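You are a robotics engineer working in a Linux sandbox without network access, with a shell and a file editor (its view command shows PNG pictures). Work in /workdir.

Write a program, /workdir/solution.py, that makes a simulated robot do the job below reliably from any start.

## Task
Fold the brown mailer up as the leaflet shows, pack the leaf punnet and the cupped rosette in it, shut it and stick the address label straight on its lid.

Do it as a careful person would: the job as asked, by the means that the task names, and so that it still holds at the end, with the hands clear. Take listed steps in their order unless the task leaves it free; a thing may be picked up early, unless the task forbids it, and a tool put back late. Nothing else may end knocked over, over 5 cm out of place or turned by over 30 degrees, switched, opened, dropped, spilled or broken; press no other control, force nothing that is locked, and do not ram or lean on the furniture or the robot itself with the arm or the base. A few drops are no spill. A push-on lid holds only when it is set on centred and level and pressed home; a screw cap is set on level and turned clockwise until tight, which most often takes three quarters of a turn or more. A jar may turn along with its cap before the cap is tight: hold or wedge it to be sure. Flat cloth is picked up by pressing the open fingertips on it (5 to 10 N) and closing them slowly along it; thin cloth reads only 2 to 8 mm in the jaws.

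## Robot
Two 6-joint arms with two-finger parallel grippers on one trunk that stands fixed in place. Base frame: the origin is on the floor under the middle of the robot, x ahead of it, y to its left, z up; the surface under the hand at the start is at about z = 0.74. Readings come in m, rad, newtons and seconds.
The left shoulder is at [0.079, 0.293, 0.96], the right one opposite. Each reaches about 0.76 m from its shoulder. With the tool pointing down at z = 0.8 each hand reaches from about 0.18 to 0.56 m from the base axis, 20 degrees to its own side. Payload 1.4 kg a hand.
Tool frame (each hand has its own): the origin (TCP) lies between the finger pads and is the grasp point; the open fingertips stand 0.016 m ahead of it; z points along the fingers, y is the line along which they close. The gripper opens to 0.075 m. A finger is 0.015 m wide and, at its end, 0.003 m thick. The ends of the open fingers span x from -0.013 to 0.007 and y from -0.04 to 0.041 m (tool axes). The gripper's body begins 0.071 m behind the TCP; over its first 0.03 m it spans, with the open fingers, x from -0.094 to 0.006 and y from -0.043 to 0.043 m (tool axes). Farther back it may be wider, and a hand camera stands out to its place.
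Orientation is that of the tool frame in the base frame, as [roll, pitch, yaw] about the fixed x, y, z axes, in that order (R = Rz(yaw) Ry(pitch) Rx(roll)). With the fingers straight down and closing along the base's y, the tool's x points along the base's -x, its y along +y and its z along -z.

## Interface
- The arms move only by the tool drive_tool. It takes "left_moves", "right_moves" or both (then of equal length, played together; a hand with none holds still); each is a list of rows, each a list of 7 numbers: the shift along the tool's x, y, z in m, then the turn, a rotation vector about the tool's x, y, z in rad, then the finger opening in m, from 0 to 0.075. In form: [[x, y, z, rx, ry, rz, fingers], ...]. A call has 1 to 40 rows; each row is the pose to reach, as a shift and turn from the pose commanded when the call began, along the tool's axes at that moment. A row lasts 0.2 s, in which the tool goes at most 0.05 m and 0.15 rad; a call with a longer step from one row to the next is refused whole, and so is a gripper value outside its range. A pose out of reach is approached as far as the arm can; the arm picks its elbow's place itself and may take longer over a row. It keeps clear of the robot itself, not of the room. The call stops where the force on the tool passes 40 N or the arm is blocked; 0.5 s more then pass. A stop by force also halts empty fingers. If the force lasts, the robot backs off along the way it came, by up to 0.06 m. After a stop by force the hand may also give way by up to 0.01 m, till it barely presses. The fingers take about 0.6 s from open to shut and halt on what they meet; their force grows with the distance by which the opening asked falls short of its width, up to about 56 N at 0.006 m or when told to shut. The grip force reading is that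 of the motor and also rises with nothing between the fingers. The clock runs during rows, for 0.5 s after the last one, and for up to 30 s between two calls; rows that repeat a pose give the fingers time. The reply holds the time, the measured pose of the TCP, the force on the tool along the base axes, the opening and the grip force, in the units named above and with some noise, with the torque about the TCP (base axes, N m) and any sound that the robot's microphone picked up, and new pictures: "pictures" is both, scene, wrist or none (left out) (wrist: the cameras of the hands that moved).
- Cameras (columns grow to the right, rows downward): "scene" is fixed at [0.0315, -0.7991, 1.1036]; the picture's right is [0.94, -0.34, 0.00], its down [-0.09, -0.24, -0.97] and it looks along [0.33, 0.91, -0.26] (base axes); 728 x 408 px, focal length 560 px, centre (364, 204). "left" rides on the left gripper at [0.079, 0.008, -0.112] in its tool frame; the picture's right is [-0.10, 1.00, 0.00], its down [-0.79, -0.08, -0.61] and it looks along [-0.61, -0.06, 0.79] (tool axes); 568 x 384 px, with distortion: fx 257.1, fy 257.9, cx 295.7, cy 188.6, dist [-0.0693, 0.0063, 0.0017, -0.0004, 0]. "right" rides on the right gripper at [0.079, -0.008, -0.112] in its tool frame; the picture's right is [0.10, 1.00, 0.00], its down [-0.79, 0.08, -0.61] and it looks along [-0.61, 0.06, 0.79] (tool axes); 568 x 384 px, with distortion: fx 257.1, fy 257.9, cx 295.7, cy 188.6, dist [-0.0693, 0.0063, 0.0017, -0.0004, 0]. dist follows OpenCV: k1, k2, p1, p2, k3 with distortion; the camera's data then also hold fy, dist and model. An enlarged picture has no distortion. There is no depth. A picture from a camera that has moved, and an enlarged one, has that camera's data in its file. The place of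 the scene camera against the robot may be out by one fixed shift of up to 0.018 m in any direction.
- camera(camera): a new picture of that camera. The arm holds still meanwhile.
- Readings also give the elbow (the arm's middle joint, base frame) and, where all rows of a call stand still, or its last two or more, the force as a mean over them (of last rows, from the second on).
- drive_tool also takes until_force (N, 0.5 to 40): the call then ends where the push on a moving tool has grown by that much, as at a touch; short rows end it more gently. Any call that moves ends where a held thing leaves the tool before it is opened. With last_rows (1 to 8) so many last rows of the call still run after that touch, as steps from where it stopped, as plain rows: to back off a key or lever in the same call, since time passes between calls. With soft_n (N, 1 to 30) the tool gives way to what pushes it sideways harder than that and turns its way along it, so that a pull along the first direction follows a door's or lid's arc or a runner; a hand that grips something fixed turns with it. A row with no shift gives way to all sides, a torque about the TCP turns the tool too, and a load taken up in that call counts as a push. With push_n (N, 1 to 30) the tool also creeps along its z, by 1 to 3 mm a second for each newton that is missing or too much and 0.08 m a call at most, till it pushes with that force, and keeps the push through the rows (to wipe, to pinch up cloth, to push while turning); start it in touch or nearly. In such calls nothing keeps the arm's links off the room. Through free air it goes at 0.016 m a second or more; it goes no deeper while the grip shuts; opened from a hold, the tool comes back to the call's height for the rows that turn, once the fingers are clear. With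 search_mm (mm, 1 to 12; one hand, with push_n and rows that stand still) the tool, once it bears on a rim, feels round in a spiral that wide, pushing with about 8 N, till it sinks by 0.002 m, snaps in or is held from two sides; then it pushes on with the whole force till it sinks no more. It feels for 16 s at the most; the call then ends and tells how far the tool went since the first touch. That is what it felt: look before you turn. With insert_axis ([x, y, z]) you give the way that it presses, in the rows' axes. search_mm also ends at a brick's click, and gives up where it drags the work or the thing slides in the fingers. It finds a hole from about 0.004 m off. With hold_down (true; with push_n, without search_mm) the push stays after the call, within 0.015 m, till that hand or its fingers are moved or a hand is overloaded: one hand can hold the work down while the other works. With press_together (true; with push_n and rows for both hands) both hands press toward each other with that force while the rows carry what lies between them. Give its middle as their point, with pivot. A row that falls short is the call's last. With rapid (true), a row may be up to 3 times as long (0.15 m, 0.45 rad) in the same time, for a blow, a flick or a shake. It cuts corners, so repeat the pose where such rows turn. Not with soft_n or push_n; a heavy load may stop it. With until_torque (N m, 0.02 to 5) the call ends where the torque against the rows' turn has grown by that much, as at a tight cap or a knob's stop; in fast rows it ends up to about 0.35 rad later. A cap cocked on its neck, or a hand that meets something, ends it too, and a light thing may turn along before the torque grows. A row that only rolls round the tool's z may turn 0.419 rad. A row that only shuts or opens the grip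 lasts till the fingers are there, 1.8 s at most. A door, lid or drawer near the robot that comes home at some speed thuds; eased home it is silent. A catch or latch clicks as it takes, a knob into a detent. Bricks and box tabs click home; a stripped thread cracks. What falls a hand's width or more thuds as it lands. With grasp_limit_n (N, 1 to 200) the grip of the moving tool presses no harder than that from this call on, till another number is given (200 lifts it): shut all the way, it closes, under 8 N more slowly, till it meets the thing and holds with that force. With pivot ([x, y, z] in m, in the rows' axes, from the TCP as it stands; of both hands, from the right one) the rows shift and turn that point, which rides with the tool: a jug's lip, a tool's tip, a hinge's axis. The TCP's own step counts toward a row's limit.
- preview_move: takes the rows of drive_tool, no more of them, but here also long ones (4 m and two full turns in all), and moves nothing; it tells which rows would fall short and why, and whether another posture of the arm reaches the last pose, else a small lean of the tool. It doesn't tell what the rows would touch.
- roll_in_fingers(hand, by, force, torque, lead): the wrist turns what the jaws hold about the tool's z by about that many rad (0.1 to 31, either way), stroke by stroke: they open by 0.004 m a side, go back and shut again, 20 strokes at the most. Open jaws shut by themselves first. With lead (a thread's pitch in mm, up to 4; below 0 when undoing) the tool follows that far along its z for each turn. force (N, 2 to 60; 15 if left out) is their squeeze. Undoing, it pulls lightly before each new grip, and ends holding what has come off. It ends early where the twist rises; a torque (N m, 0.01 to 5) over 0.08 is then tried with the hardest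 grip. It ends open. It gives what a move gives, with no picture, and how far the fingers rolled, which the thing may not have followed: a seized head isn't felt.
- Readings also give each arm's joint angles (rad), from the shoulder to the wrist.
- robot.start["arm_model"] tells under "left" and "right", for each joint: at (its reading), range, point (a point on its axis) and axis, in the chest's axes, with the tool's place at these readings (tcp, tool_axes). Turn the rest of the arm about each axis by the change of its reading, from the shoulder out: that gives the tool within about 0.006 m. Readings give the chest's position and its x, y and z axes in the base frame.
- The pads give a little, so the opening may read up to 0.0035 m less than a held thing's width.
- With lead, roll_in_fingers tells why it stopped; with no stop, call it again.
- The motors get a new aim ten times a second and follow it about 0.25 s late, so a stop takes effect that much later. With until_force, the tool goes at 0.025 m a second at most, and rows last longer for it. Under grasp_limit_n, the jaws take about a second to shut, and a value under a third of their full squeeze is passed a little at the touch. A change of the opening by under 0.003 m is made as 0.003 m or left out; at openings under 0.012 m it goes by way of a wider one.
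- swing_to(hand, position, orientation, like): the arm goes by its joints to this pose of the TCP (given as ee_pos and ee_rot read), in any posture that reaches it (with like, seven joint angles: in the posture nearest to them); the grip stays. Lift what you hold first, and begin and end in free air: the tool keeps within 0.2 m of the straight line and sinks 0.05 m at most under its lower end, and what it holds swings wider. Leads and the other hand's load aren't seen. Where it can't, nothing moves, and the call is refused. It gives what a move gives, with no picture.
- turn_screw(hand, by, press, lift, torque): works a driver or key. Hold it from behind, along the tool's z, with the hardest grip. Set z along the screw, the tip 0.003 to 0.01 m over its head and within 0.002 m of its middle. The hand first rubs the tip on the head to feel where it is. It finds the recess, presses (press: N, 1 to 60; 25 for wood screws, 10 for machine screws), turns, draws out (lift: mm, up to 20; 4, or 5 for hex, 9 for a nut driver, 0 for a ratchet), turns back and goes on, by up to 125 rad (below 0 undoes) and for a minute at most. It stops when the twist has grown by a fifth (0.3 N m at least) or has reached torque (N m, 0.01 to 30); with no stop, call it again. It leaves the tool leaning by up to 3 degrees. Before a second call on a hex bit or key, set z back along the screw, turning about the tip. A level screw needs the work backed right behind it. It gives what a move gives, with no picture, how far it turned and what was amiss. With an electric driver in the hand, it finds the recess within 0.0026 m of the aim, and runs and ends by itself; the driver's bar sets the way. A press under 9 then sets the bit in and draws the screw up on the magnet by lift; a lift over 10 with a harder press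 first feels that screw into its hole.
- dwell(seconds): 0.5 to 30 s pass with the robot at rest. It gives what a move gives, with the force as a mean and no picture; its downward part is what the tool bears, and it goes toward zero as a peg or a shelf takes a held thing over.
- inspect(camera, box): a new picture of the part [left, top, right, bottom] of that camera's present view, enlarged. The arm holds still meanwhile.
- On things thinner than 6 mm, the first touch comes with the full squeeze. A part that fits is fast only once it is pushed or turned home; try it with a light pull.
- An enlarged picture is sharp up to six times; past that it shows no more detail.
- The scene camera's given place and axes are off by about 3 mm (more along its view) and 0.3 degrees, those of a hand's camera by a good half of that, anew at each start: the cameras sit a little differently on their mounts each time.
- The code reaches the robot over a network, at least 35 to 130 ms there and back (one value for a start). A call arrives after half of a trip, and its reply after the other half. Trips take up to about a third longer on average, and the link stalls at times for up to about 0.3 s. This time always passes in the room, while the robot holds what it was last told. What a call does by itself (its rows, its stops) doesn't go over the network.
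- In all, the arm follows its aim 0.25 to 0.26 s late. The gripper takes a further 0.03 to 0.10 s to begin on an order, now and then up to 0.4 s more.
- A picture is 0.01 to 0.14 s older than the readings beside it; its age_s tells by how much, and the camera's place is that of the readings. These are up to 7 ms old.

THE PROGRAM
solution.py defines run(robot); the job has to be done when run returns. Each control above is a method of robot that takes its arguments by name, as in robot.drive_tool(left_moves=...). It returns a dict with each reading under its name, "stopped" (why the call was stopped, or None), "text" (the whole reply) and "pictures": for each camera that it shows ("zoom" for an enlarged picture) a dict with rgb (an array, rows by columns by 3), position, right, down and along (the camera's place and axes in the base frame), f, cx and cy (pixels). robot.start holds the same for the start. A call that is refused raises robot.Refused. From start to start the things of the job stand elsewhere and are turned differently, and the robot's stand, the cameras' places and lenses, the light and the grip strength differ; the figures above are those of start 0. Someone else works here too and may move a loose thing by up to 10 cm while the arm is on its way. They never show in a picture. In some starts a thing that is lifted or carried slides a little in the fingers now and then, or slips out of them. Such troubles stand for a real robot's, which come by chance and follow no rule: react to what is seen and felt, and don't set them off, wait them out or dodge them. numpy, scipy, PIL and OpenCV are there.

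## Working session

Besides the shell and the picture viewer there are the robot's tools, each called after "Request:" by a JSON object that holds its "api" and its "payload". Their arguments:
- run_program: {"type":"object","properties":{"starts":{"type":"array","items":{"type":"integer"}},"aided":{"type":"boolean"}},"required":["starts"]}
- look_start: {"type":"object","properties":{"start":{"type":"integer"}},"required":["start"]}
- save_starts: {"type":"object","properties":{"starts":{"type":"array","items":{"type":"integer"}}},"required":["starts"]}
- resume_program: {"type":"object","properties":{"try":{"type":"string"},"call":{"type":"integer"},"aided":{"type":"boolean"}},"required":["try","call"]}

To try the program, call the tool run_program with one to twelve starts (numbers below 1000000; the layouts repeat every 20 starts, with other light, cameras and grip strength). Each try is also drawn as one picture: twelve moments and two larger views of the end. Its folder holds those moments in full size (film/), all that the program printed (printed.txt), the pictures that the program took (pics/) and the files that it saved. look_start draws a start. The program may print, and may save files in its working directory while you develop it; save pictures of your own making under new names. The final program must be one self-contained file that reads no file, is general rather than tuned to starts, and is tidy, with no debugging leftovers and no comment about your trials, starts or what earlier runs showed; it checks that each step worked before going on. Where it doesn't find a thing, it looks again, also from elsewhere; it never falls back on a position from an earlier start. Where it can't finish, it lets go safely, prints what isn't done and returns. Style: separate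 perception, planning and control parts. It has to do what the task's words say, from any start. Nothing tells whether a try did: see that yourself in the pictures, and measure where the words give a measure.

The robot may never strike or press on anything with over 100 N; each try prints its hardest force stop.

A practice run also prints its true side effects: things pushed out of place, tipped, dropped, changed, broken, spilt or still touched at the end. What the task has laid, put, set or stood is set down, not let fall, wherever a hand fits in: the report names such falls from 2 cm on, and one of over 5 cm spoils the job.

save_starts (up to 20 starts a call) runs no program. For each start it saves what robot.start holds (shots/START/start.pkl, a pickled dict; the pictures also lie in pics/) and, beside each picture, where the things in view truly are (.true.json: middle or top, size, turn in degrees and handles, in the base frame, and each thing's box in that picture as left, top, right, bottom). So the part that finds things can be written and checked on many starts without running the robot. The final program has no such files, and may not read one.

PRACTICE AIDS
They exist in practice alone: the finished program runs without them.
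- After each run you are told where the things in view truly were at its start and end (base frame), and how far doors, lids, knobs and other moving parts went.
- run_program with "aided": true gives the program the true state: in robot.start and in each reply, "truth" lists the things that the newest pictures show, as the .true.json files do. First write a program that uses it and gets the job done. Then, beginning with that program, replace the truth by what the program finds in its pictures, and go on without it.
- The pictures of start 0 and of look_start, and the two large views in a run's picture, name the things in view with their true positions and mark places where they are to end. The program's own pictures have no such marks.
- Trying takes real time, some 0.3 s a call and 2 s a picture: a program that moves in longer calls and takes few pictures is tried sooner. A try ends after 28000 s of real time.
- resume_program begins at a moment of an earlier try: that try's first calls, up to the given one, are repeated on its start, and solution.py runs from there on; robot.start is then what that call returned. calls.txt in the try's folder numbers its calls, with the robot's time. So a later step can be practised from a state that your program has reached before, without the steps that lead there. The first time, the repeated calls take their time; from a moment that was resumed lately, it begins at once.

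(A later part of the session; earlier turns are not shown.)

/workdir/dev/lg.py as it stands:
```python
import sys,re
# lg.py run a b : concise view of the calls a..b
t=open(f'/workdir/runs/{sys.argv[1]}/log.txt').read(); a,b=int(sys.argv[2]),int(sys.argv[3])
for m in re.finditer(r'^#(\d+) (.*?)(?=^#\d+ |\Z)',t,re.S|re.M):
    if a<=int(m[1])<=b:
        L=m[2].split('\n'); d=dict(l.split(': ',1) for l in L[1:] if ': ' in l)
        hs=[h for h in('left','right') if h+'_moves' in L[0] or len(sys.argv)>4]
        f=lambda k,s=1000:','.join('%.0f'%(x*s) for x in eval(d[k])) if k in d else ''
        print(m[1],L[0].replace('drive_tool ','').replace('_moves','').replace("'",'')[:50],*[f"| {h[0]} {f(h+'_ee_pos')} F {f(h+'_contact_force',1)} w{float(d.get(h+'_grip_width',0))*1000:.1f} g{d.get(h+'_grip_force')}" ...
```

```bash
cd /workdir/dev; python3 lg.py 117_start40 291 320 | cut -c1-130; for s in 41 42 45 46 49 50 51 52 56; do c=$(grep -A12 'set_wing' ../runs/117_start$s/dev.txt | grep -E "48,197,0" | awk '{print $1,$6,$7}' | tr '\n' ';'); echo $s $c; done | cut -c1-200
```

```text
291 {left: 5} | l 370,7,781 F -2,2,1 w17.9 g0.6
292 inspect {camera: left, box: 4}
293 {right: 5} | r 342,-130,782 F -2,-2,9 w2.3 g55.6
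294 {left: 6, grasp_limit_n: 45} | l 369,11,780 F -2,1,3 w8.6 g40.7
295 {left: 3, grasp_limit_n: 9} | l 369,10,780 F -2,2,1 w12.5 g0.5
296 {left: 8} | l 369,11,780 F -2,2,1 w9.0 g6.8
297 {left: 8} | l 364,11,761 F 1,-1,12 w9.0 g7.5
298 {left: 5} | l 366,11,763 F -1,-0,3 w9.0 g7.2
299 {left: 4, grasp_limit_n: 200} | l 368,11,764 F -0,-1,1 w13.3 g0.6
300 {left: 5} | l 369,10,777 F -0,-1,-3 w13.3 g0.9
301 {left: 6, grasp_limit_n: 45} | l 368,12,777 F 2,-1,-3 w8.6 g41.4
302 {left: 3, grasp_limit_n: 9} | l 369,11,780 F 1,0,-3 w12.5 g0.9
303 {left: 8} | l 368,12,780 F 1,0,1 w8.6 g26.7
304 {left: 9} | l 364,13,774 F -1,0,24 w8.6 g26.1
305 {left: 5} | l 367,13,777 F -4,3,11 w8.6 g26.0
306 {left: 4, grasp_limit_n: 200} | l 367,12,778 F 1,-0,1 w12.5 g0.5
307 {left: 5} | l 368,12,780 F 0,-1,-2 w12.5 g0.6
308 {left: 6, grasp_limit_n: 45} | l 368,13,780 F -0,-0,0 w8.6 g41.0
309 {left: 3, grasp_limit_n: 9} | l 369,12,781 F 1,-1,-2 w12.5 g0.9
310 {left: 8} | l 369,13,781 F -1,-0,-0 w8.6 g32.7
311 {left: 9} | l 362,15,772 F -3,0,26 w8.6 g32.7
312 {left: 5} | l 367,13,778 F -3,-0,12 w8.6 g32.7
313 {left: 4, grasp_limit_n: 200} | l 367,12,780 F -0,-2,1 w12.5 g0.3
314 {left: 5} | l 368,12,781 F 1,-2,-1 w12.5 g0.6
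315 {left: 4} | l 369,12,781 F -1,-2,-2 w29.6 g0.1
316 {left: 25} | l 360,12,824 F -1,0,18 w0.0 g42.9
317 inspect {camera: left, box: 4}
318 {left: 8} | l 350,10,862 F 0,0,-1 w0.0 g42.7
319 inspect {camera: left, box: 4}
320 {right: 5} | r 344,-131,781 F 1,-0,12 w2.0 g55.9
41 #664 -0,-1,-1 w34;#666 -1,-0,-1 w2;#702 -1,0,1 w34;#704 0,0,1 w2;
42 #555 1,-2,1 w34;#557 0,-2,1 w2;#597 1,-1,-1 w34;#599 0,0,2 w2;
45 #539 1,1,1 w34;#541 0,1,1 w2;#577 -1,0,0 w34;#579 -2,1,1 w2;
46 #656 -1,0,1 w34;#658 -0,3,0 w2;#695 0,-1,-2 w34;#697 0,-1,-2 w2;
49 #739 0,1,1 w35;#741 0,0,1 w2;#777 0,-0,0 w34;#779 0,-0,-4 w2;
50 #627 -0,-1,3 w33;#629 -1,-1,1 w2;#664 -0,0,-0 w34;#666 -1,1,-1 w2;
51 #723 -0,-0,0 w34;#725 -0,1,2 w2;#766 0,-1,-1 w34;#768 1,1,-0 w2;
52 #593 0,-2,-5 w34;#595 0,0,-6 w2;#636 1,-0,1 w34;#638 3,0,2 w2;
56 #547 -0,-0,1 w34;#549 -0,-0,2 w2;#590 0,-1,0 w34;#592 -1,1,0 w2;
```

```bash
cd /workdir && wc -l src/*.py && cat src/f_ctl.py
```

```text
   185 src/a_geom.py
   120 src/b_body.py
    97 src/b_box.py
    44 src/b_scene.py
    90 src/c_cam.py
   197 src/d_flat.py
    95 src/d_things.py
   202 src/d_track.py
    65 src/e_plan.py
   279 src/e_stroke.py
   251 src/f_ctl.py
   248 src/g_folds.py
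    41 src/h_goods.py
   154 src/i_lid.py
    47 src/j_label.py
   173 src/k_hands.py
   201 src/l_eye.py
   642 src/m_job.py
  3131 total

# ======================================================================
# Control
# ======================================================================

OPEN = 0.075
STIFFNESS = np.array([80.0, 80.0, 80.0, 10.0, 10.0, 10.0])
FRICTION = np.array([0.38, 0.18, 0.39, 0.78, 0.78, 0.75]) * DEG
FRICTION_PER_TORQUE = np.array([0.0, 0.14, 0.12, 0.0, 0.0, 0.0]) * DEG
HABIT_SPREAD = np.r_[np.full(6, 0.25), np.full(6, 0.03), 0.07]


class Arm:
    """What is known of one arm, and the commands that make up for its friction."""

    def __init__(self, hand, reply):
        self.hand = hand
        self.calibration = Calibration(hand)
        self.commanded = read_pose(reply, hand)
        self.joints = inverse(hand, self.commanded)
        self.aim = self.joints.copy()
        self.sense = np.zeros(6)
        self.bias = np.zeros(6)
        self.push = np.zeros(3)
        self.habits, self.habit_slopes, self.lessons = np.zeros(13), np.zeros((6, 13)), []
        self.opening = self.width = reply[hand + "_grip_width"]
        self.goal = self.tool()

    def tool(self):
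        """The true pose of the TCP."""
        return self.calibration.tool(self.joints, self.sense, self.load(self.joints, self.push))

    def load(self, q, push):
        """The torque that bends each joint."""
        return gravity_torque(self.hand, q) - push_torque(self.hand, q, push)

    def lead(self, q, push):
        """How far the commands must lie beyond the joints for a push."""
        return push_torque(self.hand, q, push) * (1 / STIFFNESS + self.calibration.sag)

    def tip(self):
        return apply(self.tool(), TIP)

    def balls(self):
        return arm_balls(self.hand, inverse(self.hand, self.tool()), self.width)

    def recalibrate(self, calibration):
        self.calibration = calibration
        self.goal = calibration.tool(self.aim, 0)

    def lag(self):
        """How far the fingertips have stayed from where they were sent."""
        return self.tip() - apply(self.goal, TIP)

    def margin(self, T):
        """How far the joints' readings would be from their limits at a pose."""
        q = self.calibration.joints(T)
        return joint_margin(q - self.calibration.error(q, 0))

    def command_for(self, T, push):
        """The pose to command next so that the TCP truly goes to T and the fingertips push with that force."""
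        q0 = self.calibration.joints(T)
        if joint_margin(q0) < -0.15:
            raise Trouble(f"the {self.hand} arm cannot reach that pose")
        aim = q0 - self.calibration.error(q0, 0)
        self.sense = np.clip(self.sense + (aim - self.aim) / 0.0015, -1, 1)
        self.aim, self.goal, self.push = aim, T, np.asarray(push, float)
        friction = FRICTION + FRICTION_PER_TORQUE * np.abs(self.load(q0, self.push))
        droop = gravity_torque(self.hand, q0) / STIFFNESS
        self.habit_slopes = np.c_[np.diag(self.sense * friction), np.diag(-droop), -droop] * HABIT_SPREAD
        q = aim + self.sense * (friction + self.calibration.values[6:12]) + self.habit_slopes @ self.habits + self.bias
        q += self.lead(q0, self.push)
        return forward(self.hand, np.clip(q, JOINT_LOW + 0.004, JOINT_HIGH - 0.004))

    def shortfall(self):
        """By how much each joint's reading falls short of its aim."""
        return self.aim + self.sense * self.calibration.values[6:12] - self.joints

    def learn(self):
        """At rest in free air: refit how much more friction and droop this arm has than is usual."""
        needed = self.shortfall() + self.habit_slopes @ self.habits + self.bias
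        if np.abs(self.shortfall()).max() < 2.5 * DEG:
            self.lessons.append(np.c_[self.habit_slopes, needed] / (0.25 * DEG))
            rows = np.vstack(self.lessons)
            self.habits = np.linalg.solve(rows[:, :-1].T @ rows[:, :-1] + np.eye(13), rows[:, :-1].T @ rows[:, -1])

    def trim(self, gain=1.0, limit=np.inf):
        """Lean the commands on by what the joints fell short."""
        short = self.shortfall()
        short[np.abs(short) < 0.0012] = 0
        back = (short * self.sense < 0) | (np.abs(self.sense) < 1)
        self.sense = np.where(back & (short != 0), np.sign(short), self.sense)
        self.bias = np.clip(self.bias + gain * np.where(back, 0, short), -limit, limit)

    def start_afresh(self):
        """Take the measured pose as the commanded one, as the robot does after a stop."""
        self.commanded, self.aim = forward(self.hand, self.joints), self.joints.copy()
        self.sense, self.bias, self.push = np.zeros(6), np.zeros(6), np.zeros(3)
        self.goal = self.tool()

    def update(self, reply):
        self.joints = inverse(self.hand, read_pose(reply, self.hand))
        self.width = reply[self.hand + "_grip_width"]
        self.force = np.array(reply[self.hand + "_contact_force"])


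class Rig:
    """Moves the hands along true poses and takes pictures with true camera poses."""

    def __init__(self, robot):
        self.robot = robot
        self.arms = {h: Arm(h, robot.start) for h in HANDS}
        self.reply = robot.start
        self.lenses = {name: Picture(data) for name, data in robot.start["pictures"].items()}
        self.mounts = {hand: inv(read_pose(robot.start, hand)) @ self.lenses[hand].pose for hand in HANDS}
        self.clicks = 0

    def __getitem__(self, hand):
        return self.arms[hand]

    def play(self, tracks, openings=None, pushes=None, carrying=False, **options):
        """Run one true pose a row for each hand in `tracks`; shorter tracks wait at their end."""
        count = max(len(track) for track in tracks.values())
        commands = {}
        for hand, track in tracks.items():
            arm = self.arms[hand]
            widths = (openings or {}).get(hand, arm.opening)
            widths = list(np.atleast_1d(widths))
            forces = list(np.atleast_2d((pushes or {}).get(hand, arm.push)))
            rows = zip(*((list(items) + [items[-1]] * count)[:count] for items in (track, forces, widths)))
            commands[hand] = [(arm.command_for(T, F), float(np.clip(w, 0, OPEN))) for T, F, w in rows]
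        return self._drive(commands, carrying, options)

    def _drive(self, commands, carrying, options):
        while any(commands.values()):
            commands, moves = self._within_row_limits(commands), {}
            for hand, rows in commands.items():
                arm = self.arms[hand]
                back = inv(arm.commanded)
                moves[hand + "_moves"] = [[*map(float, untwist(back @ T)), w] for T, w in rows[:40]]
                arm.commanded, arm.opening = rows[:40][-1]
            self._take(self.robot.drive_tool(**moves, **options))
            text, done = self.reply["text"], 40
            let_go = re.search(r"stopped in row (\d+).*left the tool", text)
            if let_go and not carrying:
                count = len(next(iter(commands.values())))
                done = min(int(let_go[1]), count - 1)
                for hand, arm in self.arms.items():
                    commands.setdefault(hand, [(arm.commanded, arm.opening)] * count)
                    arm.commanded = read_pose(self.reply, hand)
            elif self.reply["stopped"] or "short" in text:
                for hand in HANDS:
                    if self.reply["stopped"]:
                        self.arms[hand].start_afresh()
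                    elif hand + " hand out of reach" in text:
                        self._anchor(hand)
                return False
            commands = {hand: rows[done:] for hand, rows in commands.items()}
        return True

    def _anchor(self, hand):
        """After a row fell short the commanded pose is unknown: make it the measured one."""
        self.arms[hand].start_afresh()
        with contextlib.suppress(self.robot.Refused):
            self._take(self.robot.swing_to(hand=hand, position=self.reply[hand + "_ee_pos"], orientation=self.reply[hand + "_ee_rot"]))

    def _within_row_limits(self, commands):
        last = {h: self.arms[h].commanded for h in commands}
        split = {h: [] for h in commands}
        for rows in zip(*commands.values()):
            steps = [untwist(inv(last[h]) @ T) for h, (T, _) in zip(commands, rows)]
            parts = int(max(max(np.linalg.norm(s[:3]) / 0.047, np.linalg.norm(s[3:]) / 0.14) for s in steps)) + 1
            for h, (T, width) in zip(commands, rows):
                split[h] += [(blend(last[h], T, k / parts, np.zeros(3)), width) for k in range(1, parts + 1)]
                last[h] = T
        return split

    def _take(self, reply):
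        self.reply = reply
        self.clicks += "heard: click" in reply["text"]
        for arm in self.arms.values():
            arm.update(reply)

    def line(self, hand, poses, speed):
        """Rows that take the fingertips straight through the given poses, at `speed` in m/s."""
        rows, last = [], self.arms[hand].goal
        for T in poses:
            way = np.linalg.norm(apply(T, TIP) - apply(last, TIP))
            turn = np.linalg.norm(to_rotvec(last[:3, :3].T @ T[:3, :3]))
            count = int(max(way / (0.2 * speed), turn / min(0.11, 1.2 * speed))) + 1
            rows += [blend(last, T, k / count) for k in range(1, count + 1)]
            last = T
        return rows

    def swing(self, hand, poses):
        """Rows that go through the given poses evenly in the joints, with a halt at each corner."""
        rows, last = [], inverse(hand, self.arms[hand].goal)
        for T in poses:
            q = inverse(hand, T)
            count = int(np.abs(q - last).max() / 0.08) + 1
            rows += rows[-1:] + [forward(hand, last + (q - last) * k / count) for k in range(1, count + 1)]
            last = q
        return rows

    def eased(self, hand, rows):
        """The same rows with a gentle end."""
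        before = rows[-2] if len(rows) > 1 else self.arms[hand].goal
        return rows[:-1] + [blend(before, rows[-1], t) for t in (0.6, 0.9, 1.0, 1.0)]

    def settle(self, hand, tolerance=0.0008, tries=4, limit=0.03):
        """Trim the commands till the fingertips are where they were sent."""
        arm = self.arms[hand]
        for _ in range(tries):
            if np.linalg.norm(arm.lag()) < tolerance:
                return True
            arm.trim(limit=limit)
            self.play({hand: [arm.goal] * 2})
        return np.linalg.norm(arm.lag()) < tolerance

    def grip(self, hand, opening, rows=4, **options):
        return self.play({hand: [self.arms[hand].goal] * rows}, {hand: opening}, **options)

    def dwell(self, seconds):
        self._take(self.robot.dwell(seconds=seconds))

    def look(self, camera, box=None):
        """A new picture, enlarged if a box is given, with the true pose of its camera."""
        if box is None:
            picture = Picture(self.robot.camera(camera=camera)["pictures"][camera])
        else:
            picture = Picture(self.robot.inspect(camera=camera, box=[int(b) for b in box])["pictures"]["zoom"])
        picture.hand = camera if camera in HANDS else None
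        if picture.hand:
            arm = self.arms[camera]
            picture.joints, picture.sense, picture.load = arm.joints, arm.sense, arm.load(arm.joints, arm.push)
            picture.mount = inv(forward(camera, arm.joints)) @ picture.pose
        picture.pose = self.camera(camera).pose
        picture.hide(self.body())
        return picture

    def body(self):
        """The balls that hide things from the cameras."""
        return np.vstack([ARM_FEET, *(np.vstack([arm.balls(), moved_balls(arm.tool(), RAIL_BALLS)])
                                      for arm in self.arms.values())])

    def camera(self, name):
        """A camera's lens, at the pose that it now has."""
        camera = copy.copy(self.lenses[name])
        if name in HANDS:
            camera.pose = self.arms[name].tool() @ self.arms[name].calibration.mount_error @ self.mounts[name]
        return camera
```

```bash
cd /workdir && cat src/m_job.py
```

```text
# ======================================================================
# The job
# ======================================================================

def usual_site(x, yaw=-90):
    return level_pose(x, 0, TABLE_TOP + CARD / 2, yaw * DEG)


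class Job:
    """The steps in their order. Each is repeated, from what the pictures then show, till it has worked."""

    def __init__(self, robot):
        self.rig, self.scene, self.spring = Rig(robot), Scene(), Spring()
        self.hands = Hands(self.rig, self.scene)
        self.eye = Eye(self.hands)
        self.holds, self.latched, self.site_cost, self.closer = {}, set(), -np.inf, "left"

    @property
    def mailer(self):
        return self.scene.mailer

    def stages(self):
        return {"finding the things": self.eye.survey, "raising the walls": self.raise_walls,
                "folding the sides": self.fold_sides, "packing": self.pack, "folding the wings": self.fold_wings,
                "shutting the lid": self.shut, "sticking the label on": self.label}

    def achieve(self, name, least, step):
        """Repeat a step till the crease rests at that angle or more."""
        self.repeat(f"the {name} fold", lambda: self.mailer.degrees(name) >= least, step, family(name))

    def repeat(self, what, done, step, creases=(), tries=6):
        for _ in range(tries):
            if done():
                return
            try:
                step()
            except Trouble as trouble:
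                print(f"{what}: {trouble}; looking again")
                self.recover(creases)
        if not done():
            raise Trouble(f"{what} did not work")

    def recover(self, creases):
        """Let go, but for a good hold of the front wall, and measure afresh; creases that were being folded may have sprung back."""
        def sprung():
            return [self.mailer.folded(**{name: share * self.mailer.degrees(name) for name in creases[:3]}) for share in (0.55, 0)]

        for hand in HANDS:
            if self.pinches(OTHER[hand]):
                with contextlib.suppress(Trouble):
                    self.hands.let_go(hand)
                    self.hands.press(OTHER[hand], HOLD_FORCE)
                    return self.track(hand, dict.fromkeys(creases, 25), 0.024, sprung())
        self.clear()
        self.seek(nearest_hand(self.mailer.pose), dict.fromkeys(creases, 25), sprung())
        self.clear()

    def seek(self, hand, spreads=None, others=()):
        """Measure the mailer, which may have been moved."""
        turned = [self.mailer.placed(self.mailer.site() @ level_pose(0, 0, 0, by * DEG)) for by in (45, -45)]
        for reach, more in ((0.04, []), (0.12, []), (0.12, turned)):
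            with contextlib.suppress(Trouble):
                return self.track(hand, spreads, reach, [*more, *others])
        raise Trouble("the mailer is lost")

    def track(self, hand, spreads=None, reach=0.016, others=(), **options):
        """Measure the mailer. A pinched wall and all that the latched sides hold are known to stand square."""
        square = [name for side in self.latched for name in (*side_parts(side), side + " front ear", side + " back ear", "front", "back")]
        square += ["front"] * ("front" in self.holds.values())
        self.scene.mailer, *others = (mailer.folded(**dict.fromkeys(square, 90)) for mailer in (self.mailer, *others))
        self.eye.track(hand, (spreads or {}) | dict.fromkeys(square, 0), reach, others, **options)

    def clear(self):
        """Let go with both hands and park them, as far as that can be done."""
        for hand in sorted(HANDS, key=self.holds.__contains__):
            if self.rig[hand].tip()[2] < 0.99 or hand in self.holds:
                self.release(hand)
        for hand in HANDS * 2:
            with contextlib.suppress(Trouble):
                self.hands.park(hand)

    def release(self, hand):
        if self.holds.pop(hand, None) == "front" and not self.latched:
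            self.scene.mailer = self.mailer.placed(self.mailer.pose @ shift(0.015 * Y)).folded(front=50)
        self.hands.let_go(hand)

    def release_all(self):
        for hand in list(self.holds):
            self.release(hand)

    # ------------------------------------------------------------------ holding the mailer, and moving it

    def team(self, hand, hold, *works, without=()):
        """The other hand's hold, which keeps out of the way of this hand's strokes, and those strokes."""
        strokes = [self.hands.plan(hand, keys, NO_ARM, without) for keys in works]
        staying = max(hold[::-1], key=lambda key: np.linalg.norm(key.push))
        staying.later_cost = staying.cost(self.hands.judge(OTHER[hand], swept(strokes), without))
        return [self.hands.plan(OTHER[hand], hold, NO_ARM, without), *strokes]

    def hold(self, stroke, panel, **options):
        self.release_all()
        self.hands.make_way(stroke)
        self.hands.follow(stroke, **options)
        self.holds[stroke.hand] = panel

    def site_for(self, plan, usual):
        return choose_site(self.mailer, plan, usual, {hand: self.hands.judge(hand, NO_ARM) for hand in HANDS})

    def cost_of(self, strokes):
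        return total_cost(strokes, self.hands.judge("left").things)

    def drag_for(self, plan, usual):
        """Drag the mailer to where the planned strokes are easy; tell which hand should work."""
        best, site, worker = min(((*self.site_for(partial(plan, hand), usual)[::-1], hand) for hand in HANDS), key=lambda found: found[0])
        for bother in (3, 8, 30, 60):
            here, hand = min((self.cost_of(plan(hand, self.mailer)), hand) for hand in HANDS)
            if here < min(best + bother, 100):
                return hand
            self.drag(site, worker)
        raise Trouble("the mailer could not be dragged to where there is room")

    def drag(self, site, onlooker):
        for stop in way_to(self.mailer, site, self.hands.judge(onlooker).things)[0]:
            self.hands.drag(stop)
            self.hands.park(OTHER[onlooker])
            self.track(onlooker, reach=0.024)

    def pinches(self, hand):
        return self.holds.get(hand) == "front" and CARD / 3 < self.rig[hand].width < 1.6 * CARD

    def pinch_front(self, hand, later_cost):
        """Take the front wall in a way that will also suit later; if there is no room for that, first drag the blank out."""
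        sprung = "front" in self.holds.values() and not self.latched
        self.release_all()
        if sprung:
            self.track(hand, {"front": 10}, 0.028)
        for dragged in (False, True):
            keys = take_front(self.mailer, hand)
            keys[-1].later_cost = later_cost
            stroke = self.hands.plan(hand, keys, NO_ARM)
            if dragged or stroke.cost < later_cost.min() + 30:
                break
            self.drag(self.site_for(lambda mailer, **options: [self.hands.plan(hand, take_front(mailer, hand), NO_ARM, **options)],
                                    usual_site(0.37))[0], hand)
        self.hold(stroke, "front")
        self.rig.grip(hand, 0, rows=5)
        self.scene.mailer = self.mailer.placed(shift(self.rig[hand].lag() * [1, 1, 0]) @ self.mailer.pose)
        if not self.pinches(hand):
            raise Trouble("the front wall is not between the fingers")

    def bring(self, hand, site, room=NO_ARM):
        """Take the mailer to the site by its front wall and hold it down there, clear of the other arm's room."""
        arm, judge, goal = self.rig[hand], self.hands.judge(hand, room), self.mailer.placed(site).folded(front=90)
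        key = take_front(goal, hand)[-1]
        kept = judge.cost((site @ inv(self.mailer.site()) @ arm.tool())[None], key.span(), goal.boxes(), key.strain())[0]
        if self.holds.get(hand) != "front" or kept > key.cost(judge).min() + 10:
            self.pinch_front(hand, key.cost(judge))
        self.hands.park(OTHER[hand])
        self.hands.transport(hand, site)
        self.hands.press(hand, HOLD_FORCE)
        self.track(OTHER[hand], {"back": 4}, 0.02)
        if abs(apply(inv(self.mailer.poses()["front"]), arm.tip())[2]) > 0.008:
            self.release(hand)
            raise Trouble("the front wall has left the fingers")

    def overfold(self, hand, name, rest, keys_for, spreads):
        """Fold a crease so far that it should spring back to `rest`, and learn from where it does."""
        top = self.spring.top_for(name, rest)
        self.hands.do(hand, keys_for(top))
        self.scene.mailer = self.mailer.folded(**{name: rest})
        self.track(hand, {name: 15} | spreads)
        self.spring.note(name, top, self.mailer.degrees(name))

    # ------------------------------------------------------------------ the front and back walls

    def raise_walls(self):
        self.achieve("back", 8, self.scoop)
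        self.achieve("back", 20, self.lift_back)
        self.achieve("front", 35, self.sweep)
        self.achieve("back", 84, self.set_back)

    def plan_scoop(self, hand, mailer, **options):
        return self.team(hand, hold_down(mailer, "base", -25 * SIDE[hand], -12, 75), scoop_back(mailer, hand), **options)

    def plan_sweep(self, hand, mailer, **options):
        return self.team(hand, rock(mailer, OTHER[hand]), sweep_front(mailer, hand), **options)

    def plan_set_back(self, hand, mailer, **options):
        hold = hold_down(mailer, OTHER[hand] + " inner", -175 * SIDE[hand], 0, 60)
        return self.team(hand, hold, push_back(mailer, hand, self.spring.top_for("back", 92)), **options)

    def scoop(self):
        self.release_all()
        hand = self.drag_for(self.plan_scoop, usual_site(0.29))
        self.hold(self.plan_scoop(hand, self.mailer)[0], "base")
        self.track(hand, reach=0.008)
        self.hands.do(hand, scoop_back(self.mailer, hand))
        self.track(hand, {"back": 12, "lid": 8, hand + " wing": 15})

    def lift_back(self):
        hand = self.hold_flat()
        self.hands.do(hand, push_back(self.mailer, hand, 65))
        self.track(hand, {"back": 12, "lid": 8, hand + " wing": 8})

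    def sweep(self):
        def plan(hand, mailer, **options):
            return self.plan_sweep(hand, mailer, **options) + self.plan_set_back(hand, mailer.folded(front=50), **options)

        self.release_all()
        hand = self.drag_for(plan, usual_site(0.345))
        before = self.mailer
        try:
            self.hold(self.plan_sweep(hand, before)[0], "back")
            self.hands.do(hand, sweep_front(before, hand))
        finally:
            self.scene.mailer = self.mailer.folded(front=50)
            self.hold(self.plan_set_back(hand, before.folded(front=50))[0], "inner")
        self.track(hand, {"front": 25, "back": 12, "lid": 5})

    def hold_flat(self):
        """Have one hand press the blank down by a side flap; tell the other hand."""
        for holder, panel in self.holds.items():
            if panel == "inner" and self.plan_set_back(OTHER[holder], self.mailer)[1].cost < 50:
                return OTHER[holder]
        self.release_all()
        hand = self.drag_for(self.plan_set_back, usual_site(0.31))
        self.hold(self.plan_set_back(hand, self.mailer)[0], "inner")
        return hand

    def set_back(self):
        hand = self.hold_flat()
        self.overfold(hand, "back", 92, partial(push_back, self.mailer, hand), dict.fromkeys(family("back")[1:], 10) | {"front": 5})

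    # ------------------------------------------------------------------ the sides

    def fold_sides(self):
        self.release_all()
        for side in sorted(HANDS, key=lambda side: sum(self.side_site(side, works)[1] for works in (ear_works, roll_works))):
            for wall in WALLS:
                self.achieve(f"{side} {wall} ear", EAR_LEAST, partial(self.set_ear, side, wall))
            self.repeat(f"the {side} wall", lambda: side in self.latched, partial(self.roll, side), side_parts(side))

    def plan_side(self, side, works, mailer, **options):
        mailer = mailer.folded(front=90)
        return self.team(side, take_front(mailer, OTHER[side])[-1:], *works(mailer, side), **options)

    def side_site(self, side, works):
        usual = usual_site(0.39 if works is roll_works else 0.37, -90 - 7 * SIDE[side])
        return self.site_for(partial(self.plan_side, side, works), usual)

    def hold_for(self, side, works):
        """Have the other hand hold the mailer down by its front wall, at a site that suits this side's works."""
        def cost():
            held = self.holds.get(OTHER[side]) == "front"
            return self.cost_of([self.hands.plan(side, keys) for keys in works(self.mailer, side)]) if held else np.inf

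        if cost() < 12:
            return
        site, best = self.side_site(side, works)
        for bother in (6, 12, 30, 60):
            if cost() < min(best + bother, 100):
                return
            self.bring(OTHER[side], site, swept(self.plan_side(side, works, self.mailer.placed(site))[1:]))
        raise Trouble("the mailer could not be brought to where there is room")

    def set_ear(self, side, wall):
        if self.mailer.degrees("back") > 96:
            self.straighten_lid(side)
        self.hold_for(side, ear_works)
        self.overfold(side, f"{side} {wall} ear", 93, partial(fold_ear, self.mailer, side, wall), {"back": 5, "lid": 4})

    def straighten_lid(self, hand):
        self.hold_for(hand, lid_works)
        self.hands.do(hand, push_lid_back(self.mailer, hand))
        self.track(hand, {"lid": 8, "back": 5})

    def roll(self, side):
        """Roll a side in, squeeze it and push its tab home, which clicks."""
        if overhang(self.mailer, side) > 4 * back_is_free(self.mailer) and not self.side_stands(side):
            self.straighten_lid(side)
        self.hold_for(side, roll_works)
        hands, parts, clicks = self.hands, side_parts(side), self.rig.clicks
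        stood, stroke = self.side_stands(side), hands.plan(side, roll_side(self.mailer, side))
        if stroke.rows[0][1].opening:
            hands.follow(stroke)
        else:
            self.reach_under(stroke)
            hands.follow(stroke, approach=False, parts=slice(1, 2))
            if np.linalg.norm(self.rig[side].lag()) > 0.025:
                raise Trouble("the flap is caught on its way up")
            hands.follow(stroke, approach=False, parts=slice(2, None))
        self.scene.mailer = self.mailer.folded(**dict.fromkeys(parts, 90))
        hands.press(OTHER[side], HOLD_FORCE / 2)
        for force in (14, 18, 22):
            self.flatten(side)
            self.stroke_down(side, force)
            if self.rig.clicks > clicks:
                break
        self.rig.grip(side, 0.03)
        hands.do(side, press_ridge(self.mailer, side, 18), onward=True)
        hands.press(OTHER[side], HOLD_FORCE)
        if self.rig.clicks == clicks:
            self.rig.dwell(20)
        self.track(side, dict.fromkeys(parts, 12) | {"back": 5}, others=[self.mailer.folded(**dict.fromkeys(parts, 50))])
< truncated lines 307-347 >
...eed=0.015, push=-force * Z)
        self.hands.press(side, 0)
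        self.rig.grip(side, arm.width + 0.004, grasp_limit_n=200)
        self.hands.move(side, astride)

    # ------------------------------------------------------------------ the goods

    def plan_pick(self, name, box):
        place = self.scene.places[name]
        obstacles = self.scene.things(["board", name]) | box.boxes()
        return choose_poise(GOODS[name], place, Judge(self.rig[nearest_hand(place)], obstacles, NO_ARM))

    def plan_finish(self, held, closer, box, **options):
        """The strokes that pack, shut and label the box; `held` is how the label will lie in the hand."""
        plan, places = partial(self.hands.plan, other_arm=NO_ARM, **options), self.scene.places
        winged = box.folded(**{side + " wing": 92 for side in HANDS})
        tilted, shut = winged.folded(lid=LID_TILT), winged.folded(lid=90, tuck=90)
        packing = {name: plan(nearest_hand(places[name]), set_in(box, good)) for name, good in GOODS.items() if name in places}
        for name, stroke in packing.items():
            stroke.cost += self.plan_pick(name, box)[2]
        return [*packing.values(), *(stroke for side in HANDS for stroke in self.plan_wing(side, side == closer, box, **options)),
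                plan(closer, lower_lid(tilted, closer) + bend_tuck(tilted, closer)),
                *self.plan_flap(closer, winged.folded(lid=54, tuck=12), **options),
                *[plan(nearest_hand(places["label"]), lay_label(shut, held))] * 2]

    def place_box(self):
        """Stand the open box where the rest of the job is easy, and again if that has become much harder there.

        The site also settles which hand is to bend the lid's flap.
        """
        plans = {hand: partial(self.plan_finish, self.label_grip()[1], hand) for hand in HANDS}
        if self.cost_of(plans[self.closer](self.mailer)) > self.site_cost + 30:
            found = {hand: self.site_for(plan, usual_site(0.385, -90 + 8 * SIDE[hand])) for hand, plan in plans.items()}
            self.closer = min(HANDS, key=lambda hand: found[hand][1])
            site, self.site_cost = found[self.closer]
            self.repeat("placing the box", lambda: apart(site[None], self.mailer.site())[0] < 0.5,
                        lambda: self.bring(next(iter(self.holds), "left"), site))
            self.clear()

    def pack(self):
        self.repeat("standing the lid upright", lambda: self.mailer.degrees("lid") < 4,
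                    lambda: self.straighten_lid(OTHER[next(iter(self.holds), "left")]), ["lid"])
        self.place_box()
        for name in GOODS:
            self.repeat(f"packing the {name}", lambda: name in self.scene.packed, partial(self.put_in, name))

    def put_in(self, name):
        """Find a good, and set it into the box unless it is there."""
        places = self.scene.places
        hand = self.eye.find(name)
        if not self.scene.in_box(places[name]):
            self.hands.park(OTHER[hand])
            self.seek(hand)
            self.place_box()
            grasp = self.pick(hand, name)
            try:
                self.set_down(hand, name)
            except Trouble:
                self.put_back(hand, name, grasp)
                raise
            self.seek(hand)
            self.eye.find(name)
        if self.scene.in_box(places[name]):
            self.scene.packed[name] = inv(self.mailer.pose) @ places.pop(name)

    def has(self, hand, name):
        return abs(self.rig[hand].width - GOODS[name].size[1]) < 0.008

    def pick(self, hand, name):
        """Take a good gently and lift it, after a last look from just above it; tell the pose of the grasp."""
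        good, hands, places = GOODS[name], self.hands, self.scene.places
        frame, poise, _ = self.plan_pick(name, self.mailer)
        hands.go(hand, poise, OPEN)
        seen = self.eye.examine(hand, name, places[name], 0.012)
        if seen is None:
            raise Trouble(f"the {name} is no longer there")
        places[name] = seen
        grasp = max(seen @ good.turns, key=lambda T: np.trace(T.T @ frame)) @ good.grip
        for height in (0.035, 0):
            hands.move(hand, shift(height * Z) @ grasp)
            self.rig.settle(hand)
        self.rig.grip(hand, 0, rows=10, grasp_limit_n=good.squeeze)
        if not self.has(hand, name):
            raise Trouble(f"the {name} is not in the jaws")
        hands.move(hand, shift(0.06 * Z) @ grasp, carrying=True)
        return grasp

    def set_down(self, hand, name):
        def way():
            return [key.poses()[0] for key in set_in(self.mailer, GOODS[name], self.scene.packed.values())]

        hands = self.hands
        hands.go(hand, way()[0], settle=False)
        self.track(hand, reach=0.028, bearings=[None])
        before, above, near, behind, down = way()
        for T, speed in ((above, 0.04), (near, 0.03)):
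            if not self.has(hand, name):
                raise Trouble(f"the {name} has slipped")
            hands.move(hand, T, speed=speed, carrying=True)
            if np.linalg.norm(self.rig[hand].lag()) > 0.012:
                hands.move(hand, above, carrying=True)
                raise Trouble(f"the {name} does not go into the box")
            self.rig.settle(hand)
        self.scene.places[name] = down @ inv(GOODS[name].grip)
        hands.move(hand, behind, down, speed=0.015, carrying=True)
        self.leave(hand, above, before)

    def put_back(self, hand, name, grasp):
        if self.has(hand, name) and self.rig[hand].opening == 0:
            self.hands.go(hand, shift(0.045 * Z) @ grasp)
            self.hands.move(hand, grasp, speed=0.03)
            self.scene.places[name] = grasp @ inv(GOODS[name].grip)
            self.leave(hand, shift(0.06 * Z) @ grasp)

    def leave(self, hand, *way):
        """Loosen the jaws round a good, take them away and open them."""
        self.rig.grip(hand, self.rig[hand].width + 0.006)
        self.hands.move(hand, *way)
        self.rig.grip(hand, OPEN, grasp_limit_n=200)

    # ------------------------------------------------------------------ the lid

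    def fold_wings(self):
        self.seek("left", {"lid": 5})
        for side in (OTHER[self.closer], self.closer):
            self.achieve(side + " wing", 86, partial(self.set_wing, side))

    def plan_wing(self, side, tilting, mailer, **options):
        return self.team(side, take_lid(mailer, OTHER[side], tilting), fold_wing(mailer, side, 148), **options)

    def hold_lid(self, hand):
        if self.holds.get(hand) != "lid":
            other = OTHER[hand]
            if self.mailer.degrees("lid") < 10:
                self.place_box()
            self.hold(self.plan_wing(other, other == self.closer, self.mailer)[0], "lid", parts=slice(-1))
            self.track(other, {"lid": 5})

    def set_wing(self, side):
        self.hold_lid(OTHER[side])
        self.overfold(side, side + " wing", 93, partial(fold_wing, self.mailer, side), {"lid": 5})

    def shut(self):
        self.repeat("shutting the lid", lambda: self.mailer.degrees("lid") >= LID_SHUT, self.advance_lid, ["lid", "tuck"], 9)
        self.clear()

    def advance_lid(self):
        lid, tuck = self.mailer.degrees("lid"), self.mailer.degrees("tuck")
        if tuck < 8 or lid < 30:
            self.bend_flap()
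        elif lid + tuck < 160:
            self.tuck_flap()
        else:
            self.clear()
            hand = nearest_hand(self.mailer.pose)
            self.press_home(self.hands.plan(hand, press_lid(self.mailer, hand, 16)), 0)

    def press_home(self, stroke, part):
        """Press the lid, from that part of the stroke on. Among the rim's edges its last degrees are better felt than seen."""
        self.hands.follow(stroke, approach=not part, parts=slice(part, -1))
        felt = 90 - max(self.rig[stroke.hand].lag()[2], 0) / 0.07 / DEG
        self.hands.follow(stroke, approach=False, parts=slice(-1, None))
        self.track(stroke.hand, {"lid": 6, "tuck": 0}, 0.028, others=[self.mailer.folded(lid=54, tuck=62)])
        if self.mailer.degrees("lid") > 78:
            self.scene.mailer = self.mailer.folded(lid=felt, tuck=180 - felt)
            if felt < LID_SHUT:
                self.knock(stroke.hand)

    def knock(self, hand):
        """Knock lightly on the back wall, so that a good which has slid under the flap slides back."""
        stroke = self.hands.plan(hand, run_up(self.mailer))
        self.hands.follow(stroke, parts=slice(1))
        start = self.rig[hand].goal
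        self.hands.play({hand: [shift(-by * self.mailer.pose[:3, 1]) @ start for by in (0.045, 0.09, 0.09)]})
        self.scene.mailer = self.mailer.placed(self.mailer.pose @ shift(-0.03 * Y))
        self.hands.move(hand, start, stroke.rows[0][0], speed=0.08)
        self.track(hand, reach=0.028)

    def bend_flap(self):
        hands, hand, holder = self.hands, self.closer, OTHER[self.closer]
        self.hold_lid(holder)
        hands.park(hand)
        hands.carry(holder, "lid", self.mailer.folded(lid=LID_TILT), down=4)
        self.track(hand, {"lid": 6, "tuck": 5})
        keys = lower_lid(self.mailer, hand)[:3]
        hands.do(hand, keys)
        self.release(holder)
        self.track(holder, {"lid": 5})
        hands.park(holder)
        if abs(apply(inv(self.mailer.poses()["lid"]), self.rig[hand].tip()) - keys[-1].point).max() > 0.015:
            raise Trouble("the lid has got away from the finger")
        hands.do(hand, lower_lid(self.mailer, hand)[3:] + bend_tuck(self.mailer, hand), onward=True)
        self.track(hand, {"lid": 12, "tuck": 14})

    def plan_flap(self, hand, mailer, **options):
        return self.team(hand, back_box(mailer.folded(lid=36, tuck=110), OTHER[hand]), tuck_in(mailer, hand), **options)

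    def tuck_flap(self):
        """One finger guides the flap into the box, while the other hand backs the box and then presses the lid."""
        hands, before = self.hands, self.mailer
        hand = min(HANDS, key=lambda hand: self.cost_of(self.plan_flap(hand, before)))
        backer, arm = OTHER[hand], self.rig[hand]
        self.hold(self.plan_flap(hand, before)[0], "back")
        self.scene.mailer = before
        stroke, along = hands.plan(hand, tuck_in(before, hand)), before.pose[:3, 1]
        hands.follow(stroke, parts=slice(-1))
        inside, key = stroke.rows[-1]
        hands.move(hand, inside, speed=0.02)
        hands.play({each: [self.rig[each].goal] * 4 for each in HANDS}, None, dict.fromkeys(HANDS, np.zeros(3)))
        self.holds = {hand: "tuck"}
        self.scene.mailer = key.mailer.placed(shift(along * (along @ arm.lag())) @ before.pose)
        hands.move(backer, shift(0.02 * along + 0.01 * Z) @ self.rig[backer].goal)
        pressing = hands.plan(backer, press_lid(self.mailer, backer, 14))
        hands.follow(pressing, parts=slice(1))
        hands.move(hand, arm.goal @ shift(-0.075 * Z))
        self.holds = {}
        hands.park(hand)
        self.press_home(pressing, 1)

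    # ------------------------------------------------------------------ the label

    def label(self):
        self.repeat("the label", lambda: "label" not in self.scene.places, self.stick_label)
        self.seek("right", {"lid": 6})
        self.scene.mailer = self.mailer.folded(lid=min(self.mailer.degrees("lid"), LID_SHUT - 1))
        self.shut()
        wanted = self.mailer.pose @ shift(np.array([LABEL_PLACE, 0, LID_TOP]) * MM)
        seen = self.eye.examine(self.eye.free_hand(wanted), "loose label", wanted, 0.025, [Z, (-0.4, 0, 1)], 30 * DEG)
        if seen is None or abs(yaw_of(inv(wanted) @ seen)) > 8 * DEG:
            raise Trouble("the label does not lie straight on the lid")
        self.clear()

    def label_grip(self, box=None):
        """How best to take the label for a box, or for one at a usual site."""
        label = self.scene.places["label"]
        boxes = [box] if box else [self.mailer.placed(usual_site(0.39, yaw)) for yaw in (-100, -90, -80)]
        return choose_label_grip(label, boxes, self.hands.judge(nearest_hand(label), NO_ARM, ["label", "feeder"]))

    def stick_label(self):
        hand = self.eye.find("label")
        _, held, least = self.label_grip()
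        if self.label_grip(self.mailer)[2] > least + 25:
            self.drag_for(lambda _, box, **options: [self.hands.plan(hand, lay_label(box, held), NO_ARM, **options)], usual_site(0.4))
        self.hands.park(OTHER[hand])
        held = self.peel(hand)
        self.hands.go(hand, self.hands.plan(hand, lay_label(self.mailer, held)).rows[0][0])
        self.seek(OTHER[hand])
        tool, bearings = self.rig[hand].tool(), [(-0.2, SIDE[hand] * y, 1) for y in (0.3, 0, 0.7)]
        seen = self.eye.examine(OTHER[hand], "loose label", tool @ held, 0.012, bearings, 25 * DEG)
        if seen is None:
            raise Trouble("the label is not in the jaws")
        self.hands.park(OTHER[hand])
        self.scene.places["feeder"] = self.scene.places.pop("label")
        self.lay(hand, inv(tool) @ seen)
        self.clear()

    def peel(self, hand):
        """Pinch the label's free end and peel it off its feeder; tell how it lies in the hand."""
        label, hands = self.scene.places["label"], self.hands
        grip, held, cost = self.label_grip(self.mailer)
        if cost > 100:
            raise Trouble("the label cannot be brought to the lid")
        hands.go(hand, grip @ shift(-0.05 * Z), 0.04)
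        for T in (grip @ shift(-0.02 * Z), grip):
            hands.move(hand, T)
            self.rig.settle(hand)
        self.rig.grip(hand, 0, rows=6)
        ways = np.array([(0, 3, 15), (0, 12, 30), (0, 25, 50), (0, 25, 100)]) * MM
        hands.move(hand, *shift(ways @ label[:3, :3].T) @ grip, speed=0.03)
        return held

    def lay(self, hand, held):
        """Roll the label on, pin it with the other hand, slide the finger out from under it and dab it down."""
        hands, other, mailer = self.hands, OTHER[hand], self.mailer
        hands.do(hand, lay_label(mailer, held))
        pin = dab(mailer, 0, 22, 6)
        hands.do(other, [Key(mailer, "base", (15, 25, 100)), *pin[:4]])
        T = self.rig[hand].goal
        opened = [T @ shift(np.sign(T[2, 1]) * width / 2 * Y) for width in (0.004, 0.008, 0.012, 0.012, 0.012)]
        hands.play({hand: opened}, {hand: [0.004, 0.008, 0.012]})
        ways = np.array([(0, -35, 4), (30 * SIDE[hand], -40, 20), (120 * SIDE[hand], -40, 60)]) * MM
        hands.move(hand, *shift(ways @ mailer.pose[:3, :3].T) @ opened[-1], speed=0.025)
        hands.park(hand)
        hands.do(other, pin[4:] + [key for v in (8, -6, -18, -30, 31) for key in dab(mailer, 0, v, 6)], onward=True)


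def run(robot):
    job = Job(robot)
    stages = job.stages()
    try:
        for name, stage in list(stages.items()):
            stage()
            del stages[name]
    except (Trouble, robot.Refused) as trouble:
        print(f"Giving up: {trouble}. Not done: {', '.join(stages)}.")
        job.clear()
```

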